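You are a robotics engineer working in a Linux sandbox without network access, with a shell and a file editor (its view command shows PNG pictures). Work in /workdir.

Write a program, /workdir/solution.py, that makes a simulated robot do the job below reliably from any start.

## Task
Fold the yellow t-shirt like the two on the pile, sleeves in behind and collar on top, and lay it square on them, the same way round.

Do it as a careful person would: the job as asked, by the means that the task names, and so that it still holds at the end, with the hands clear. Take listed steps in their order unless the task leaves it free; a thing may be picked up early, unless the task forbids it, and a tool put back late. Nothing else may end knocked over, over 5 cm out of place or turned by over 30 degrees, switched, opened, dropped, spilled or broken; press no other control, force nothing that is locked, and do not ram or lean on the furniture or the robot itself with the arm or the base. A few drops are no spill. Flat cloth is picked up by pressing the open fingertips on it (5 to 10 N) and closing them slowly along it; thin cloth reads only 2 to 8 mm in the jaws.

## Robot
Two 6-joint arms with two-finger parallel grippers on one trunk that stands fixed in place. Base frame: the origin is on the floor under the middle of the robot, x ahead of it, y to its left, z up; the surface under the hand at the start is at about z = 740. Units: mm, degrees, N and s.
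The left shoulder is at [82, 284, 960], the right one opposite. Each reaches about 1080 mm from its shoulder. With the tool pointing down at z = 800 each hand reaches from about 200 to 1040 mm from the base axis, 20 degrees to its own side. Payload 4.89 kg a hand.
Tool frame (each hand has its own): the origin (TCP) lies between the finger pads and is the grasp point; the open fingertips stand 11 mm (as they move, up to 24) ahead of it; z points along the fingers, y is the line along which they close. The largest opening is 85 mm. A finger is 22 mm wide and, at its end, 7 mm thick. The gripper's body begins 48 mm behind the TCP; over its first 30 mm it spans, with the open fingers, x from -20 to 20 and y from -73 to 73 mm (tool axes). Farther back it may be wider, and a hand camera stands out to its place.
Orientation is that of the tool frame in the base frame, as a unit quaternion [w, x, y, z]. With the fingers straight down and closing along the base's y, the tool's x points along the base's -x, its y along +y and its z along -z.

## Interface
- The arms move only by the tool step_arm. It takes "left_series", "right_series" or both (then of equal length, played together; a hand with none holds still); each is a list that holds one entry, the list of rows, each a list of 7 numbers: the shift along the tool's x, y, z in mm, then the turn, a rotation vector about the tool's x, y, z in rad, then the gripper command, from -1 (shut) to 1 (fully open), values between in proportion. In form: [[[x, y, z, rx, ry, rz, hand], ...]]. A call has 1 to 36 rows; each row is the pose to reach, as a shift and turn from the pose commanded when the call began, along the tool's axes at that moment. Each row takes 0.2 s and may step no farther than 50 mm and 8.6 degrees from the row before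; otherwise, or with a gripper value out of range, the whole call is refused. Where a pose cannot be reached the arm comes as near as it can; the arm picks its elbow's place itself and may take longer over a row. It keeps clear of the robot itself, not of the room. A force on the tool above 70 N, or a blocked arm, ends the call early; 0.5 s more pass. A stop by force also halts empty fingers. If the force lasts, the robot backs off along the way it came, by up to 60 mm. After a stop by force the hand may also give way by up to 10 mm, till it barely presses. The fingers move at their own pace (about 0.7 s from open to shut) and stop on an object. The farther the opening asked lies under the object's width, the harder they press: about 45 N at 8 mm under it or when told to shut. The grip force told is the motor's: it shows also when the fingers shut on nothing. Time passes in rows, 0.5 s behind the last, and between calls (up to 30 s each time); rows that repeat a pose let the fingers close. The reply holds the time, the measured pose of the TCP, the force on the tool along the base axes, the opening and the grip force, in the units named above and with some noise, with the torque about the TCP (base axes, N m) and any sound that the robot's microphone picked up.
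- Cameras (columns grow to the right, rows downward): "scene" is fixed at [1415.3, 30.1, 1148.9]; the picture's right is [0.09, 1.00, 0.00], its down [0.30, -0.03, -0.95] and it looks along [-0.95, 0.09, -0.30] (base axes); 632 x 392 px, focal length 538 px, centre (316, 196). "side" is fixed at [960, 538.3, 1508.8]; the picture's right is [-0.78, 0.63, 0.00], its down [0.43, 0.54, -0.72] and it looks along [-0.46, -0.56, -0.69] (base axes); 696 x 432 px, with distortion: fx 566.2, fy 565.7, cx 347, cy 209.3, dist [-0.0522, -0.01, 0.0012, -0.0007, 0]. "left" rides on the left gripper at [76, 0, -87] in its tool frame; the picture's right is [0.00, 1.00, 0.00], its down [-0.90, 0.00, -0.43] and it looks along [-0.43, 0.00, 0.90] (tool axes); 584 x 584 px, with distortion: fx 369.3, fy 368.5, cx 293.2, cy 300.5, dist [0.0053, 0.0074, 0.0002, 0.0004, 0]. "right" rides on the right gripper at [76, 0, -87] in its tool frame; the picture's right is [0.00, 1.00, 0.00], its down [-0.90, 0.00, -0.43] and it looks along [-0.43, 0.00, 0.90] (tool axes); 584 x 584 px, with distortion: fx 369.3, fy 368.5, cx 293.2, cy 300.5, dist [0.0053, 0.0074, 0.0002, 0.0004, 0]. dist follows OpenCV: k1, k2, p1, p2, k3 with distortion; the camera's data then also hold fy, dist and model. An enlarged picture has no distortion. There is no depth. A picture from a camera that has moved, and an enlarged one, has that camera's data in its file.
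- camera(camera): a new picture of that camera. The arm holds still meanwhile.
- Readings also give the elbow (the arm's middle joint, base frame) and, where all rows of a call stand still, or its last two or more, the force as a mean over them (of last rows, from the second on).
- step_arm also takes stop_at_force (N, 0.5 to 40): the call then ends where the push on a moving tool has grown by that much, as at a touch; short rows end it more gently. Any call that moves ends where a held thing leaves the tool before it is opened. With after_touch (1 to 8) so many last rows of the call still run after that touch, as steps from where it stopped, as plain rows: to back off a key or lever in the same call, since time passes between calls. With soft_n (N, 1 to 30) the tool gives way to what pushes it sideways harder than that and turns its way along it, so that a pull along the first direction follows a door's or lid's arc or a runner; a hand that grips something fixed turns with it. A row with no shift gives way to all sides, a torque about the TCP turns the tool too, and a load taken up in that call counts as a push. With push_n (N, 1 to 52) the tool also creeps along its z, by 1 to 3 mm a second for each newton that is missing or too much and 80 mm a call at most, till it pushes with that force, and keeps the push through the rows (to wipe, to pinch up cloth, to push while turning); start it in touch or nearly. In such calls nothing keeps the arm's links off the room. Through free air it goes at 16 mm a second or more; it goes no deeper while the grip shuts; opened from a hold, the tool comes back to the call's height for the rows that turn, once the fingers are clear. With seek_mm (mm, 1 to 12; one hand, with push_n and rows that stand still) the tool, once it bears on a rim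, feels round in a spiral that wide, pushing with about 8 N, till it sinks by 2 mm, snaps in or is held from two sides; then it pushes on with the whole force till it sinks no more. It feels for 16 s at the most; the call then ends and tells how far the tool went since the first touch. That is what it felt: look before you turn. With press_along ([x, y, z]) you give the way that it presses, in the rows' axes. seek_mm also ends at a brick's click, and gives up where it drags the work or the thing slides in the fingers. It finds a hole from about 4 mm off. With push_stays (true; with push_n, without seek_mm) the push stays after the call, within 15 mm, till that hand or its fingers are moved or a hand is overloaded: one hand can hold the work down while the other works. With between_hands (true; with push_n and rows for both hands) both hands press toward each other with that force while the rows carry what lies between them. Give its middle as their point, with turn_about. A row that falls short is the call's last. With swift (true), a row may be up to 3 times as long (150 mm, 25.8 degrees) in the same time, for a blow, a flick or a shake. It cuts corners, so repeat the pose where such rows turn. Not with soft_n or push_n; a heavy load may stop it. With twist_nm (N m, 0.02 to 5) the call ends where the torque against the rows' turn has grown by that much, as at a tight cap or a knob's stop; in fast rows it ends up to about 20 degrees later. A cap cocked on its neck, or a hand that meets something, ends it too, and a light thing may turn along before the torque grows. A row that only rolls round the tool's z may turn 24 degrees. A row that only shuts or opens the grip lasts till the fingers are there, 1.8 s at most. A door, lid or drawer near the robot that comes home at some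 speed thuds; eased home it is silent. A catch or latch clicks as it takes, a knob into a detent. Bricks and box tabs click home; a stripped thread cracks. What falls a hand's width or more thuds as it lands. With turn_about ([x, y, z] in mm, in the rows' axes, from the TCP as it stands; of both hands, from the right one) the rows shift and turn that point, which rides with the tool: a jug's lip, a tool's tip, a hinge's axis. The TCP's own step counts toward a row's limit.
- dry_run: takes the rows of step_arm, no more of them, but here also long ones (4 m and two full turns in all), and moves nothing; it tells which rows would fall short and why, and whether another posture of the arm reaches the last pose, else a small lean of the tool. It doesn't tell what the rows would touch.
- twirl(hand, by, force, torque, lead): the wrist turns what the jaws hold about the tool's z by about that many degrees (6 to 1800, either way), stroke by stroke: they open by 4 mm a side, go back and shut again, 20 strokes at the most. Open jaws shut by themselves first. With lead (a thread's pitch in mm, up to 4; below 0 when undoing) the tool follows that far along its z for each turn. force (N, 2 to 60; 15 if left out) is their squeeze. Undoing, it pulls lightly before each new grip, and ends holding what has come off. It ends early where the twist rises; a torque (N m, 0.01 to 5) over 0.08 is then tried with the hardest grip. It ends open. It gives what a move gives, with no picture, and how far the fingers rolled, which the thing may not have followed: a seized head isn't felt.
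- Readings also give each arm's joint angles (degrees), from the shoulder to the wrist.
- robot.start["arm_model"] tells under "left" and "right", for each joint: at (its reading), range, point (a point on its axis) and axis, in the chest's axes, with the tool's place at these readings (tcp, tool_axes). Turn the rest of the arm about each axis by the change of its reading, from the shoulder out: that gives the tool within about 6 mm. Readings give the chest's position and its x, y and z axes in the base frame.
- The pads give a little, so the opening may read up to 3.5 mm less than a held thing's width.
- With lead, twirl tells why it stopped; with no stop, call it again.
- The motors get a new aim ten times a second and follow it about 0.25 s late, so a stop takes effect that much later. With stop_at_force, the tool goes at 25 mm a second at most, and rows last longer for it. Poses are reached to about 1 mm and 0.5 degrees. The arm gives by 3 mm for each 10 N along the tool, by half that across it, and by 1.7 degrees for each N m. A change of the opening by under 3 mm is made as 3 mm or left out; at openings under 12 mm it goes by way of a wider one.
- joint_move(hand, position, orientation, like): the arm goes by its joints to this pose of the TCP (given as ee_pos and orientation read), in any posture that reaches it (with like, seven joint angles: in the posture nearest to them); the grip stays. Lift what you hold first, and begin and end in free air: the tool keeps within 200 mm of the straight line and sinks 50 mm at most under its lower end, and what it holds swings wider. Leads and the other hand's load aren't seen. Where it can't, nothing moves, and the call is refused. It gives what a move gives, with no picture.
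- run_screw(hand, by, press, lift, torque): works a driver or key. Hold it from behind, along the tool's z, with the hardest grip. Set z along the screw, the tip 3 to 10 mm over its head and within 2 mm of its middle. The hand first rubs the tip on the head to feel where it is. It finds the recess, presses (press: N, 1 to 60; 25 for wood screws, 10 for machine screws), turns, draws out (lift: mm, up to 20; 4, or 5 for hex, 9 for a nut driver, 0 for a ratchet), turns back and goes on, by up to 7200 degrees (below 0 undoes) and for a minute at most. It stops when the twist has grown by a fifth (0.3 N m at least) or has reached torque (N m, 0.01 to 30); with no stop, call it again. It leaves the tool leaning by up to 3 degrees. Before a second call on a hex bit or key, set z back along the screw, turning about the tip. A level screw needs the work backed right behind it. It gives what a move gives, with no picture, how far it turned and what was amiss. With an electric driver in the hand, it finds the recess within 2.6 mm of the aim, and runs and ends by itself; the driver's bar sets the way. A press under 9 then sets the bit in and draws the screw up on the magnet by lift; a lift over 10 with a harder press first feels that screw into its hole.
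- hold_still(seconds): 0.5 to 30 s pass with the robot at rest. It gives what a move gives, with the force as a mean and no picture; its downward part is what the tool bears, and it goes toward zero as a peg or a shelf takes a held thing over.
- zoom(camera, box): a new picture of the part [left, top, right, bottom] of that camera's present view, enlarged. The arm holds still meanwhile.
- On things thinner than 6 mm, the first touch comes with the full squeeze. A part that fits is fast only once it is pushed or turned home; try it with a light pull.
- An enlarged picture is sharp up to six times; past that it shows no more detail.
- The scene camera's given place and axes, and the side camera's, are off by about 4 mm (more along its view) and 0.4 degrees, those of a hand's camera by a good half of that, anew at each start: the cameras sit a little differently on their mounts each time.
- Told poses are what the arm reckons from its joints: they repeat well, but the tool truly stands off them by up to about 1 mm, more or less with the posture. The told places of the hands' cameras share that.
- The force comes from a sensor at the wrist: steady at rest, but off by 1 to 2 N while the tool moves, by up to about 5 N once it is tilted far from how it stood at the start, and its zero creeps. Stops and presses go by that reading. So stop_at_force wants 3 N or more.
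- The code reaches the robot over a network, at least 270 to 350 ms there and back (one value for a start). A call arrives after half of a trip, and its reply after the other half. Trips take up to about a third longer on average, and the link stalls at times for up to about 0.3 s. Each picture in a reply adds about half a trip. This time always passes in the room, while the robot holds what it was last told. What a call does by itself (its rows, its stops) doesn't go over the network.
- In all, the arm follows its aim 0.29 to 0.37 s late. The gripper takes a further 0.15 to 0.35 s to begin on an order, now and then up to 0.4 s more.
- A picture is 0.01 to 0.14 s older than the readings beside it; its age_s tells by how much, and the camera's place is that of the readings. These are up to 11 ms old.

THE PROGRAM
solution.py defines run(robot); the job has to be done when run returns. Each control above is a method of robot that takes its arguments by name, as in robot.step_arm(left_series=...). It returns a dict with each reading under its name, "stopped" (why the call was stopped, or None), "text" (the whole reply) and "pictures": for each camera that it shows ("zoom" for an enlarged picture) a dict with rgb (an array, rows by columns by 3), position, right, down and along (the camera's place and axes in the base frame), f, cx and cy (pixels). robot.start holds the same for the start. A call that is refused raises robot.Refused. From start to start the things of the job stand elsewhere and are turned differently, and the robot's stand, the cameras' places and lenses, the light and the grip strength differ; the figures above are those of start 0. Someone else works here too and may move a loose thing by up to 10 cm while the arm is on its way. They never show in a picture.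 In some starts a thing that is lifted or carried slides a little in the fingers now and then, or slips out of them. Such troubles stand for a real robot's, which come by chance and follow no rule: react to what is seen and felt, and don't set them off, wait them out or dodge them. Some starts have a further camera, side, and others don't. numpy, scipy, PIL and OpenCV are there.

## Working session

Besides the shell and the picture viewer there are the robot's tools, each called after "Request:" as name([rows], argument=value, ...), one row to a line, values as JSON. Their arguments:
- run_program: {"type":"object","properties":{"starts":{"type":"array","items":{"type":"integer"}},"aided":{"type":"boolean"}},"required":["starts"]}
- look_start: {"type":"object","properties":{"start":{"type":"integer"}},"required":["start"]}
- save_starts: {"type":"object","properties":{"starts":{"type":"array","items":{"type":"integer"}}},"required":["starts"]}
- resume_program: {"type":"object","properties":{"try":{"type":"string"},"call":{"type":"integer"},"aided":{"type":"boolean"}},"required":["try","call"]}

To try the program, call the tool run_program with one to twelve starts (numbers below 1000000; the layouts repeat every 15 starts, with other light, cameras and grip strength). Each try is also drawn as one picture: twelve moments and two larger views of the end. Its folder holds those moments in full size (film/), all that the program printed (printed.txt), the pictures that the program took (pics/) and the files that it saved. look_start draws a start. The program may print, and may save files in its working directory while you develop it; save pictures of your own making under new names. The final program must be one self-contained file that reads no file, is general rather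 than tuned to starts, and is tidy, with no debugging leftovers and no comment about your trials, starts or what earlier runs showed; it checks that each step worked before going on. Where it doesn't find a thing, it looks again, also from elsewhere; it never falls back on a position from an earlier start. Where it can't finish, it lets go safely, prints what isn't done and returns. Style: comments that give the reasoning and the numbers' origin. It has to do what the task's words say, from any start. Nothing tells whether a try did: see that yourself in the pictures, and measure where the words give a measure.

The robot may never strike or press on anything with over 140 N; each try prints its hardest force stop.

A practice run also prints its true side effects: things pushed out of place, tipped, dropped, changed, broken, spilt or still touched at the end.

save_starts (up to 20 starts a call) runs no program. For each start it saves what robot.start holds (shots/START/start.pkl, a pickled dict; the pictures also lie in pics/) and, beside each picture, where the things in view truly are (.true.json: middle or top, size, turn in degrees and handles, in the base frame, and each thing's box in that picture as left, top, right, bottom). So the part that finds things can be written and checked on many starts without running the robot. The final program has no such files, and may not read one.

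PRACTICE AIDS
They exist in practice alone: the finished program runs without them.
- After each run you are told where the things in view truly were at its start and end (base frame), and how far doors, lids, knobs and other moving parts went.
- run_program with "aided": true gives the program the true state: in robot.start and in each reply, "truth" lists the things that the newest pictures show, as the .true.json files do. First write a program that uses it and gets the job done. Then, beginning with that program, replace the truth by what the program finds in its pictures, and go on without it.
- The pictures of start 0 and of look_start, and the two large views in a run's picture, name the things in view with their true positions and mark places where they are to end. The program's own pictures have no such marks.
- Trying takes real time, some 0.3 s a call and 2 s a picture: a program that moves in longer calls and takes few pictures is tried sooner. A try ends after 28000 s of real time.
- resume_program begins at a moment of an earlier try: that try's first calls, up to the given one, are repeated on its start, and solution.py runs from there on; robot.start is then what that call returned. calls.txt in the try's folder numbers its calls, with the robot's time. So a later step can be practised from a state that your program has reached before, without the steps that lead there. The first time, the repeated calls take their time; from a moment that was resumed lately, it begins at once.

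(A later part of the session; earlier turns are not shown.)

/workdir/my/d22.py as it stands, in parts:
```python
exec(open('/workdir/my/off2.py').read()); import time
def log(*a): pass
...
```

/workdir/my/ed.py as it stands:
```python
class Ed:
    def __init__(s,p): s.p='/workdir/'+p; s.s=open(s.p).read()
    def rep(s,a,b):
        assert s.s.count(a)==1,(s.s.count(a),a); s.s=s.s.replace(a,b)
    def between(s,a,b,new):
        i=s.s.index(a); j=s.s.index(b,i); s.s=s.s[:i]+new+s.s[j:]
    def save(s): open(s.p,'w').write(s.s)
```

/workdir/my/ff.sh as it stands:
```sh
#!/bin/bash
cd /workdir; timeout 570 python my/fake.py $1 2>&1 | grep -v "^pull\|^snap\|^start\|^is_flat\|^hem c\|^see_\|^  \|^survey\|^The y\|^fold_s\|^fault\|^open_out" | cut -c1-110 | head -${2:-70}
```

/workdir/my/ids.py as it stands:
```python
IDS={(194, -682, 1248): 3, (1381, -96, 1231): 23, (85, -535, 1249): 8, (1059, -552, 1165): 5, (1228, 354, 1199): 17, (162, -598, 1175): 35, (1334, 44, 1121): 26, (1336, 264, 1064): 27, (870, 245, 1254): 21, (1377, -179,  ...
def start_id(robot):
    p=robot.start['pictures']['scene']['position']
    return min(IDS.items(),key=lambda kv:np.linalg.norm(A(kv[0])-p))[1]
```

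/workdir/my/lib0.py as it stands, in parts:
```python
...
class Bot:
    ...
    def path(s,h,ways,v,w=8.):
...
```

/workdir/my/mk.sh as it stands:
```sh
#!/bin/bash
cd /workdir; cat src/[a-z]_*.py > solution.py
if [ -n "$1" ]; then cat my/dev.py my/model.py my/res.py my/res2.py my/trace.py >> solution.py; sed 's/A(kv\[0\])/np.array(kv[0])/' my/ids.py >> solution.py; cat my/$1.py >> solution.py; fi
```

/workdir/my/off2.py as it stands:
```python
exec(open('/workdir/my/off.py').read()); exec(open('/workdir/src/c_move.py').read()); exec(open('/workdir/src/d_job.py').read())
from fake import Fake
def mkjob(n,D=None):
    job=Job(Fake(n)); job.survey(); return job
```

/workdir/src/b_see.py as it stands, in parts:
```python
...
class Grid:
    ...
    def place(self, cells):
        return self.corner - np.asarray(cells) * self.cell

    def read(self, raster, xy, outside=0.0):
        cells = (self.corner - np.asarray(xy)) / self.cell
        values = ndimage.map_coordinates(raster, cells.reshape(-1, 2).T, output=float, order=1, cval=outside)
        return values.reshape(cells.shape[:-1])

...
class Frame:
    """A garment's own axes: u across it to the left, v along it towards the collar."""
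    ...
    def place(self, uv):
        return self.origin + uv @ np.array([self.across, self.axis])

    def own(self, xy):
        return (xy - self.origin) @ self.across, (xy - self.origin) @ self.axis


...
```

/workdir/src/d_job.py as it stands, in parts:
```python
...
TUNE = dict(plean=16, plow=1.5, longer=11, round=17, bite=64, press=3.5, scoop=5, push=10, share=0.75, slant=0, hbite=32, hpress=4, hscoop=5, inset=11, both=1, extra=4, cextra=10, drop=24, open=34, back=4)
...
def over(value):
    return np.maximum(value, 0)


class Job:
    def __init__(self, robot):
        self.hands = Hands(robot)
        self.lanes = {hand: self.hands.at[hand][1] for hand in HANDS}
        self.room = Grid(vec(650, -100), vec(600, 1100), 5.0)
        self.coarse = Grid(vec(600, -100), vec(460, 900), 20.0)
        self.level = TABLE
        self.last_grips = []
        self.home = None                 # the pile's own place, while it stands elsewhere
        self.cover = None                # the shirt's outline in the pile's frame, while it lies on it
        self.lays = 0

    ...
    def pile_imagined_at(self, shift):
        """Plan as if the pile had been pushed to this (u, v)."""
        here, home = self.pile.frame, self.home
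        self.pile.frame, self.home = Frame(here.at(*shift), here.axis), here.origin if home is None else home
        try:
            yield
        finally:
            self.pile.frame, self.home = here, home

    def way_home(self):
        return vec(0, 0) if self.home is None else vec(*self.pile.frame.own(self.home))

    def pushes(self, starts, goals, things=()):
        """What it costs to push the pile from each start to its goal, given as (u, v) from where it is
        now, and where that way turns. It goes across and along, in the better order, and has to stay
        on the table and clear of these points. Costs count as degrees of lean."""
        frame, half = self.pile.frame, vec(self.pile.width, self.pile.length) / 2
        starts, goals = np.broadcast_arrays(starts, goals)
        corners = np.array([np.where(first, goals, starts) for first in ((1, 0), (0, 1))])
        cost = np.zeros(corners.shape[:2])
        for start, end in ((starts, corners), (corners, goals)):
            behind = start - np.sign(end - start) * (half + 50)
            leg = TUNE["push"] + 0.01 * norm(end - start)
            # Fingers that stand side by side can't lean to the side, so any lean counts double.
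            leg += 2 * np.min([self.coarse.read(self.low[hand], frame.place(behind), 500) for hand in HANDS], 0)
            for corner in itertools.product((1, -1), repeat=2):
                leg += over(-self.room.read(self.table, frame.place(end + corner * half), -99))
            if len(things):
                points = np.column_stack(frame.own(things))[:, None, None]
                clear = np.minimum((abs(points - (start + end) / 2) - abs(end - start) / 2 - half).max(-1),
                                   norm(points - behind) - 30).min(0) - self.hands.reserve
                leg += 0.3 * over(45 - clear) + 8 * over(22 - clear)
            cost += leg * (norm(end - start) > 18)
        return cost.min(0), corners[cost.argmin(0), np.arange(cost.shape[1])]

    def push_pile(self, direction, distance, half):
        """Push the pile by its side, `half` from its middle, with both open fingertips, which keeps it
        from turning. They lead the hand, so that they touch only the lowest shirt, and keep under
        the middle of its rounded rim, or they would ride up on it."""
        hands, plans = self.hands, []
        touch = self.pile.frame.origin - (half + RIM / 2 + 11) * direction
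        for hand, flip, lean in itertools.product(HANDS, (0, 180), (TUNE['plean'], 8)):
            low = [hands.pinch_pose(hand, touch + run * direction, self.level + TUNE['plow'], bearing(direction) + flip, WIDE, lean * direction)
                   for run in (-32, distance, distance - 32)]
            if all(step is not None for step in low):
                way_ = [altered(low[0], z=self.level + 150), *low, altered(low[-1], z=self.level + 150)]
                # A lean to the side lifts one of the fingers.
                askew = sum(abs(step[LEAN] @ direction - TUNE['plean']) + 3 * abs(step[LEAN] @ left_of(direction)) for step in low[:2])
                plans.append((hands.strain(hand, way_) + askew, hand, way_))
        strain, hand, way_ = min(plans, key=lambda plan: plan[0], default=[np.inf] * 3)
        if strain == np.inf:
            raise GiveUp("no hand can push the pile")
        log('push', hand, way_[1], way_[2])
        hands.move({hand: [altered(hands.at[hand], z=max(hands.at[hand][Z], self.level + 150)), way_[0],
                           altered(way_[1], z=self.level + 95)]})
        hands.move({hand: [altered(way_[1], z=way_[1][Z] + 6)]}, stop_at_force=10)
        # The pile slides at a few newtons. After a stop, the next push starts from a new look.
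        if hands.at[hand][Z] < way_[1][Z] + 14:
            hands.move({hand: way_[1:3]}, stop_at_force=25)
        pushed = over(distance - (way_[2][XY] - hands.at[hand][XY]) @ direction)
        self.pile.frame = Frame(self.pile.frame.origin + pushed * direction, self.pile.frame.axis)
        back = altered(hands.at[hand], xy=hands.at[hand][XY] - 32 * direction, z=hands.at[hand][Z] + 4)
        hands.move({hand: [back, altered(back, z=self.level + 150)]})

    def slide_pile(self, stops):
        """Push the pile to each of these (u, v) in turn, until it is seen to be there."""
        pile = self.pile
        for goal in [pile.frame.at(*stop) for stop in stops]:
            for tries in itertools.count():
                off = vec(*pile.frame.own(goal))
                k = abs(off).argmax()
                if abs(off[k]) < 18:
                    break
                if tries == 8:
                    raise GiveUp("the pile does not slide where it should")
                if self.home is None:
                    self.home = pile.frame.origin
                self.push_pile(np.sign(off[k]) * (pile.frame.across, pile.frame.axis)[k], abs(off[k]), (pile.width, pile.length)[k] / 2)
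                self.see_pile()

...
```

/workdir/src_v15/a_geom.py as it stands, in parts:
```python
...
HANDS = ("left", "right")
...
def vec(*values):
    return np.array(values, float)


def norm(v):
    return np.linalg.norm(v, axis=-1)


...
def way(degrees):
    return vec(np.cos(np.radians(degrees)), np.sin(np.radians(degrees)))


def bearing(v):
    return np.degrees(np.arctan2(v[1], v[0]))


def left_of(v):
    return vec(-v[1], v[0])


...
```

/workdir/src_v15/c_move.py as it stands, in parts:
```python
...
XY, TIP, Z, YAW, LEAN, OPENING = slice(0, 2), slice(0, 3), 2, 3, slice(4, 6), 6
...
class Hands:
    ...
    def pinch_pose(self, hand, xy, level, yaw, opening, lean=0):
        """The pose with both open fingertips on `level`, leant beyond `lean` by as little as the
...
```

```bash
cd /workdir; cat > /tmp/e.py <<'E'
import sys; sys.path.insert(0,'/workdir/my')
from ed import Ed
e=Ed('src/d_job.py')
e.between('''            behind = start - np.sign''','''            for corner in itertools.product((1, -1), repeat=2):
                leg += over(-self''','''            ahead = np.sign(end - start)
            behind = start - ahead * (half + 50)
            leg = TUNE["push"] + 0.01 * norm(end - start)
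            leg += np.min([self.push_lean(hand, frame.place(behind), frame.place(ahead) - frame.origin) for hand in HANDS], 0)
''')
e.rep('''    def push_pile(self''','''    def push_lean(self, hand, xy, direction):
        """The lean that a hand needs at xy. Its fingers stand side by side as it pushes, so more than
        8 degrees of it to the side are out of the question."""
        lean, out = self.coarse.read(self.low[hand], xy, 500), xy - self.hands.arm[hand].base[:2]
        aside = abs(out[..., 0] * direction[..., 1] - out[..., 1] * direction[..., 0]) / norm(out)
        return lean + 10 * over(lean * aside - 8)

    def push_pile(self''')
e.save()
E
python /tmp/e.py; my/mk.sh e16; time my/ff.sh 1 40 | sed 's/np.float64//g' | grep -v None
```

```text
== start 1 sim 308 cpu 40.9
plan_lay 20 [778.0, -673.0] ([640.0, -580.0], -10, (0, 0))
plan_lay 10 [814.1, -798.1] ([740.0, -430.0], 20, (0, 0))
push right [740.0, -540.0, 731.8, -74.0, 4.4, -15.4, 85.0] [784.6, -695.3, 731.4, -74.0, 3.9, -13.5, 85.0]
push_pile [0.3, -1.0] 130.0
plan_lay 10 [814.0, -798.3] ([740.0, -430.0], 20, (0, 0))
fold ['right'] [(0.0)]
fold ['right'] [(0.0)]
fold ['right'] [(0.0)]
fold ['right'] [(0.0)]
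fold_hem [549.2, -497.5] -159.5 180.0 223.4 ((0.2, 0), 15)
push right [854.2, -937.7, 730.9, -74.0, 3.3, -11.5, 85.0] [807.6, -775.6, 731.8, -74.0, -4.4, 15.4, 85.0]
push_pile [-0.3, 1.0] 130.2
push right [627.2, -722.0, 731.8, 16.0, 15.4, 4.4, 85.0] [753.8, -685.7, 731.4, 16.0, 13.5, 3.9, 85.0]
push_pile [1.0, 0.3] 100.1
push right [916.2, -789.6, 730.4, -73.9, 2.8, -9.6, 85.0] [818.5, -450.1, 731.8, -73.9, -4.4, 15.4, 85.0]
push_pile [-0.3, 1.0] 315.3
stack (1, 0)
push right [945.6, -307.6, 728.7, 16.0, -1.9, -0.6, 85.0] [815.6, -344.9, 731.8, 16.0, -15.4, -4.4, 85.0]
push_pile [-1.0, -0.3] 100.0
push right [658.9, -245.8, 731.8, -74.0, 4.4, -15.4, 85.0] [751.9, -569.4, 731.4, -74.0, 3.9, -13.5, 85.0]
push_pile [0.3, -1.0] 305.2
return_pile
flaws [0.35, 0.37, 0.14, 0.26, 0.1, 0.34, 0.0]
real	0m41.365s
user	0m40.952s
sys	0m0.237s
```

```bash
cd /workdir; cat > /tmp/e.py <<'E'
import sys; sys.path.insert(0,'/workdir/my')
from ed import Ed
e=Ed('src/d_job.py')
e.rep("here.origin if home is None else home","home or here")
e.rep("own(self.home))","own(self.home.origin))")
e.rep('''                off = vec(*pile.frame.own(goal))
''','''                # The pile turns to suit the fingers, so these keep to its first bearing.
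                square = Frame(pile.frame.origin, (self.home or pile.frame).axis)
                off = vec(*square.own(goal))
''')
e.rep('''                if self.home is None:
                    self.home = pile.frame.origin
''','''                self.home = self.home or pile.frame
''')
e.rep("(pile.frame.across, pile.frame.axis)[k], abs","(square.across, square.axis)[k], abs")
e.rep("# the pile's own place, while","# the pile's own frame, while")
e.save()
E
python /tmp/e.py; my/mk.sh e16; (my/ff.sh 2,3,4,5,7,8,9,10,11,12,14 200 > /tmp/ff.txt &) ; cat my/d19.py; rm -f my/v.png; python my/d19.py 014 2,9,13,14 up_left,up_right,hang_scene,down_left,down_right,open_left,open_right 270
```

```text
import sys,glob,cv2,numpy as np,re
run,starts,names,size=sys.argv[1],sys.argv[2].split(','),sys.argv[3].split(','),int(sys.argv[4]); rows=[]
for s in starts:
    ims=[]
    for n in names:
        fs=sorted(glob.glob(f'/workdir/runs/{run}_start{s}/x*_{n}.png'))
        if not fs: ims.append(np.zeros((size,size,3),'u1')); continue
        im=cv2.imread(fs[-1])
        if 'scene' in n:
            r=im.astype(int); m=(np.minimum(r[...,2],r[...,1])-r[...,0]>50); y,x=np.nonzero(m); cy,cx=int(np.median(y)),int(np.median(x)); im=cv2.getRectSubPix(im,(170,170),(cx,cy))
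        else: im=im[150:584,75:509]
        im=cv2.resize(im,(size,size),interpolation=cv2.INTER_CUBIC); g=im.astype('f4'); im=np.clip(g+.8*(g-cv2.GaussianBlur(g,(0,0),8))-15,0,255).astype('u1')
        cv2.putText(im,s+' '+n,(3,14),0,.45,(0,0,255),1); ims.append(im)
    rows.append(np.hstack(ims))
cv2.imwrite('/workdir/my/v.png',np.vstack(rows))
```

View /workdir/my/v.png

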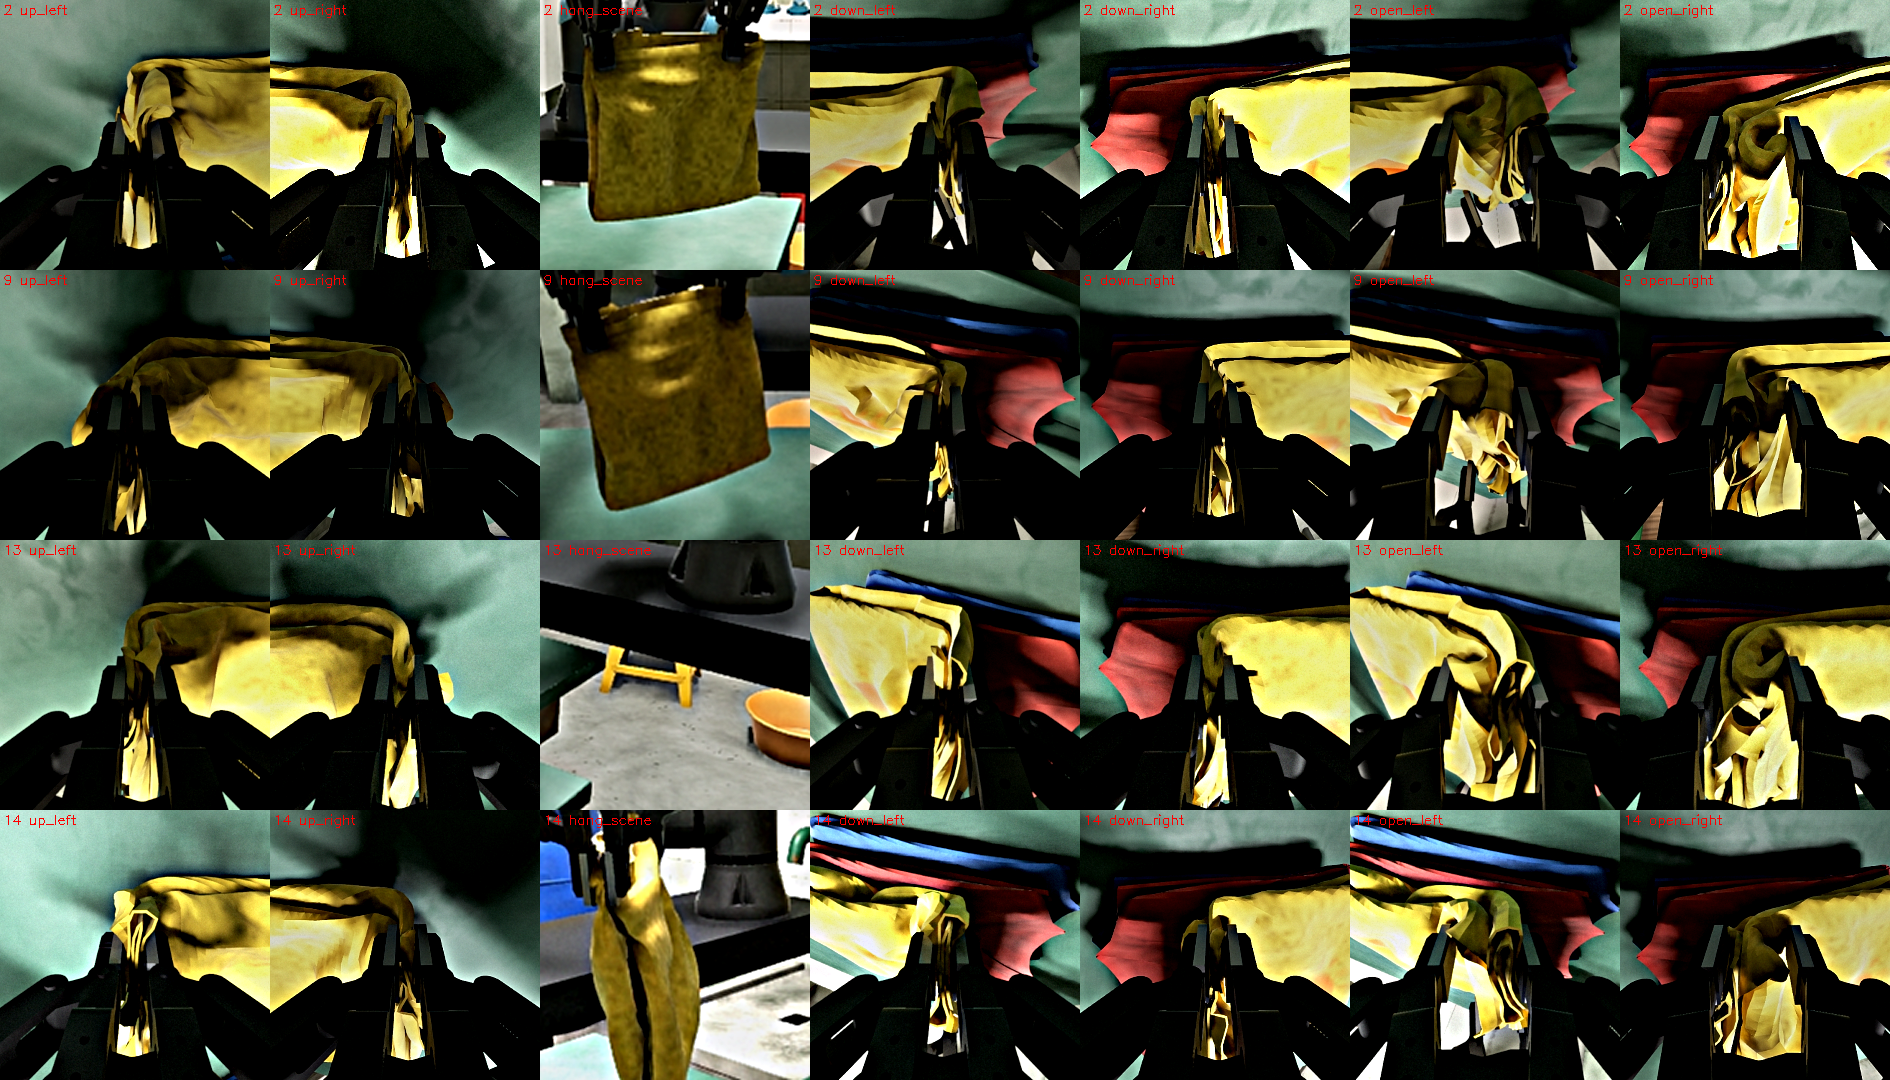

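```bash
cd /workdir; sleep 150; grep -v "^fold \|^push \|^flaws\|^return\|None$\|^stack" /tmp/ff.txt | sed 's/push_pile/P/; s/plan_lay//; s/\.0//g' | tr '\n' ' ' | sed 's/== /\n/g' | cut -c1-330
```

```text
start 2 sim 249 cpu 8.5  20 [740, -361] ([290, -300], 170, (0, 0))  20 [740, -361] ([630, -80], 40, (0, 0)) fold_hem [474.5, -210.8] -140 180.5 222.6 ((0.2, 7), 15) P [1, -0] 60 P [0, 1] 200 P [-0, -1] 200 P [-1, 0] 59.6 Not done: the yellow t-shirt is not neatly on the pile; no hand can push the pile Things could not all be put
start 3 sim 236 cpu 8  20 [880.2, -485] ([330, -400], 180, (0, 0))  20 [880.2, -485] ([740, -190], 45, (0, 0)) fold_hem [598.4, -331.9] -134.9 180 223.7 ((0.2, 7), 15) P [0.9, 0.4] 80 P [-0.4, 0.9] 300 GIVEUP no hand can push the pile GIVEUP no hand can push the pile Not done: the yellow t-shirt is not neatly on the pile; no han
start 4 sim 252 cpu 9.8  20 [828.1, -521] ([320, -440], 170, (0, 0))  20 [828.1, -521] ([730, -220], 40, (0, 0)) fold_hem [578, -347.9] -140.5 180 223.7 ((0.2, 7), 15) P [1, 0] 60 P [-0, 1] 359.9 P [0, -1] 360.6 GIVEUP no hand can push the pile GIVEUP no hand can push the pile Not neat yet: it lies askew 
start 5 sim 244 cpu 10.5  20 [791.1, -253] ([320, -370], 180, (0, 0))  20 [791.1, -253] ([630, 40], 50, (0, 0)) fold_hem [505.9, -107] -130.1 181 222.6 ((0.6, 7), 15) P [0.4, 0.9] 80 P [-0.4, -0.9] 80.1 Traceback (most recent call last): IndexError: list index out of range  
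start 7 sim 206 cpu 8.5  20 [750.5, 60.2] ([400, -290], 170, (180, 0))  20 [750.5, 60.2] ([620, -240], -40, (0, 0)) fold_hem [473.4, -122.8] 141.3 180 222.5 ((1, 0), 15) Not done: the yellow t-shirt is not neatly on the pile; no hand can push the pile 
start 8 sim 212 cpu 9.3  20 [807.1, -482.1] ([320, -380], 180, (0, 0))  20 [807.1, -482.1] ([710, -180], 40, (0, 0)) fold_hem [556.4, -309.1] -140.1 180 222.5 ((0.2, 7), 15) P [0.3, 1] 300 GIVEUP no hand can push the pile P [-0.3, -1] 300.3 
start 9 sim 266 cpu 14.1  20 [840.2, -520.1] ([350, -420], 170, (0, 0))  20 [840.2, -520.1] ([730, -250], 35, (0, 0)) fold_hem [565.1, -365.5] -145.1 180 223.7 ((0.2, 7), 15) P [1, 0] 20 P [-0, 1] 320.1 P [0, -1] 320.1 P [-1, -0] 19.2 
start 10 sim 200 cpu 7.9  20 [766.1, -285.9] ([280, -200], 170, (0, 0))  20 [766.1, -285.9] ([640, 10], 40, (0, 0)) fold_hem [493, -113.5] -140 178.5 223.8 ((0.6, 0), 15) 
start 11 sim 199 cpu 7.4  20 [746.2, -255.9] ([290, -170], 170, (0, 0))  20 [746.2, -255.9] ([620, 20], 40, (0, 0)) fold_hem [472.9, -103.5] -140 178.5 223.7 ((0.6, 0), 15) 
start 12 sim 264 cpu 8.8  20 [808.1, -429.1] ([320, -350], 180, (0, 0))  20 [808.1, -429.1] ([670, -120], 45, (0, 0)) fold_hem [529, -260.9] -134.9 179 223.2 ((0.2, 7), 15) P [-0.4, -0.9] 240 P [-0.9, 0.4] 299.9 P [0.4, 0.9] 239.7 P [0.9, -0.4] 299.1 
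start 14 sim 204 cpu 7.2  20 [777.3, -283] ([430, -140], 210, (0, 0))  20 [777.3, -283] ([650, 10], 40, (0, 0)) fold_hem [502.7, -113.7] -139.9 180.5 223.6 ((0.6, 0), 15) 
```

```bash
cd /workdir; cat > my/d22.py <<'E'
exec(open('/workdir/my/off2.py').read()); import time
def log(*a): pass
job=mkjob(8); H=job.hands; pile=job.pile
for x,y,ang in((1025,-220,165),(1000,-220,165),(1030,-150,180),(1000,-150,200),(980,-150,200),(700,-30,-65),(800,-50,-90)):
    d=way(ang); p=vec(x,y)
    print(x,y,ang,[ (h,round(float(job.coarse.read(job.low[h],p,500))),round(float(job.push_lean(h,p,d)))) for h in HANDS],[(h,f,None if (q:=H.pinch_pose(h,p,741.5,ang+f,85,8*d)) is None else np.round([q[LEAN]@d,q[LEAN]@left_of(d)]).tolist()) for h in HANDS for f in(0,180)])
E
time timeout 550 python my/d22.py 2>&1 | sed 's/np.float64//g'; grep -B2 -A1 GIVEUP /tmp/ff.txt | head -30
```

```text
1025 -220 165 [('left', 500, 2011), ('right', 20, 27)] [('left', 0, None), ('left', 180, None), ('right', 0, [-22.0, -0.0]), ('right', 180, [-22.0, -0.0])]
1000 -220 165 [('left', 500, 2069), ('right', 12, 12)] [('left', 0, None), ('left', 180, None), ('right', 0, [-14.0, -0.0]), ('right', 180, [-14.0, 0.0])]
1030 -150 180 [('left', 500, 2953), ('right', 27, 27)] [('left', 0, None), ('left', 180, None), ('right', 0, None), ('right', 180, [-26.0, 0.0])]
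1000 -150 200 [('left', 500, 4319), ('right', 18, 18)] [('left', 0, None), ('left', 180, None), ('right', 0, None), ('right', 180, [-18.0, 0.0])]
980 -150 200 [('left', 500, 4348), ('right', 12, 12)] [('left', 0, None), ('left', 180, None), ('right', 0, None), ('right', 180, [-12.0, -0.0])]
700 -30 -65 [('left', 0, 0), ('right', 0, 0)] [('left', 0, [8.0, -0.0]), ('left', 180, [8.0, -0.0]), ('right', 0, [8.0, -0.0]), ('right', 180, [8.0, -0.0])]
800 -50 -90 [('left', 0, 0), ('right', 0, 0)] [('left', 0, [8.0, 0.0]), ('left', 180, [8.0, 0.0]), ('right', 0, [8.0, 0.0]), ('right', 180, [8.0, 0.0])]
push_pile [-0.4, 0.9] 300.0
stack (1, 7)
GIVEUP no hand can push the pile
GIVEUP no hand can push the pile
Not done: the yellow t-shirt is not neatly on the pile; no hand can push the pile
--
push right [870.0, -16.7, 728.3, -87.9, -0.0, 0.0, 85.0] [884.4, -412.7, 731.8, -87.9, 0.6, -16.0, 85.0]
push_pile [0.0, -1.0] 360.6
GIVEUP no hand can push the pile
GIVEUP no hand can push the pile
Not neat yet: it lies askew
--
push right [771.3, -615.9, 731.8, 75.0, 4.1, 15.5, 85.0] [856.9, -295.6, 731.4, 75.0, 3.6, 13.5, 85.0]
push_pile [0.3, 1.0] 300.0
GIVEUP no hand can push the pile
push right [922.1, -52.0, 730.9, 75.0, 3.1, 11.6, 85.0] [834.6, -379.2, 731.8, 75.0, -4.1, -15.5, 85.0]
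real	0m1.891s
user	0m1.654s
sys	0m0.150s
```

```bash
cd /workdir; wc -l src/*.py; cat my/mk.sh; cat my/ff.sh; cat my/e16.py; ls runs | tail -5
```

```text
  157 src/a_geom.py
  346 src/b_see.py
  312 src/c_move.py
  892 src/d_job.py
 1707 total
#!/bin/bash
cd /workdir; cat src/[a-z]_*.py > solution.py
if [ -n "$1" ]; then cat my/dev.py my/model.py my/res.py my/res2.py my/trace.py >> solution.py; sed 's/A(kv\[0\])/np.array(kv[0])/' my/ids.py >> solution.py; cat my/$1.py >> solution.py; fi
#!/bin/bash
cd /workdir; timeout 570 python my/fake.py $1 2>&1 | grep -v "^pull\|^snap\|^start\|^is_flat\|^hem c\|^see_\|^  \|^survey\|^The y\|^fold_s\|^fault\|^open_out" | cut -c1-110 | head -${2:-70}
VAR={}
REDO={28,26,17}
_wf2=Job.worst_flaw
def wf2(s):
    r=_wf2(s)
    if SID[0] in REDO: REDO.clear(); return 9,'forced'
    return r
Job.worst_flaw=wf2
SID=[0]
def run(robot):
    SID[0]=sid=start_id(robot); TUNE.update(VAR.get(sid%15,{})); log('start',sid,TUNE)
    try: _run(Spy(robot,450))
    except TimeUp: log('time up')
    except Exception: log(traceback.format_exc())
016_start24
016_start25
016_start26
016_start28
016_start29
```

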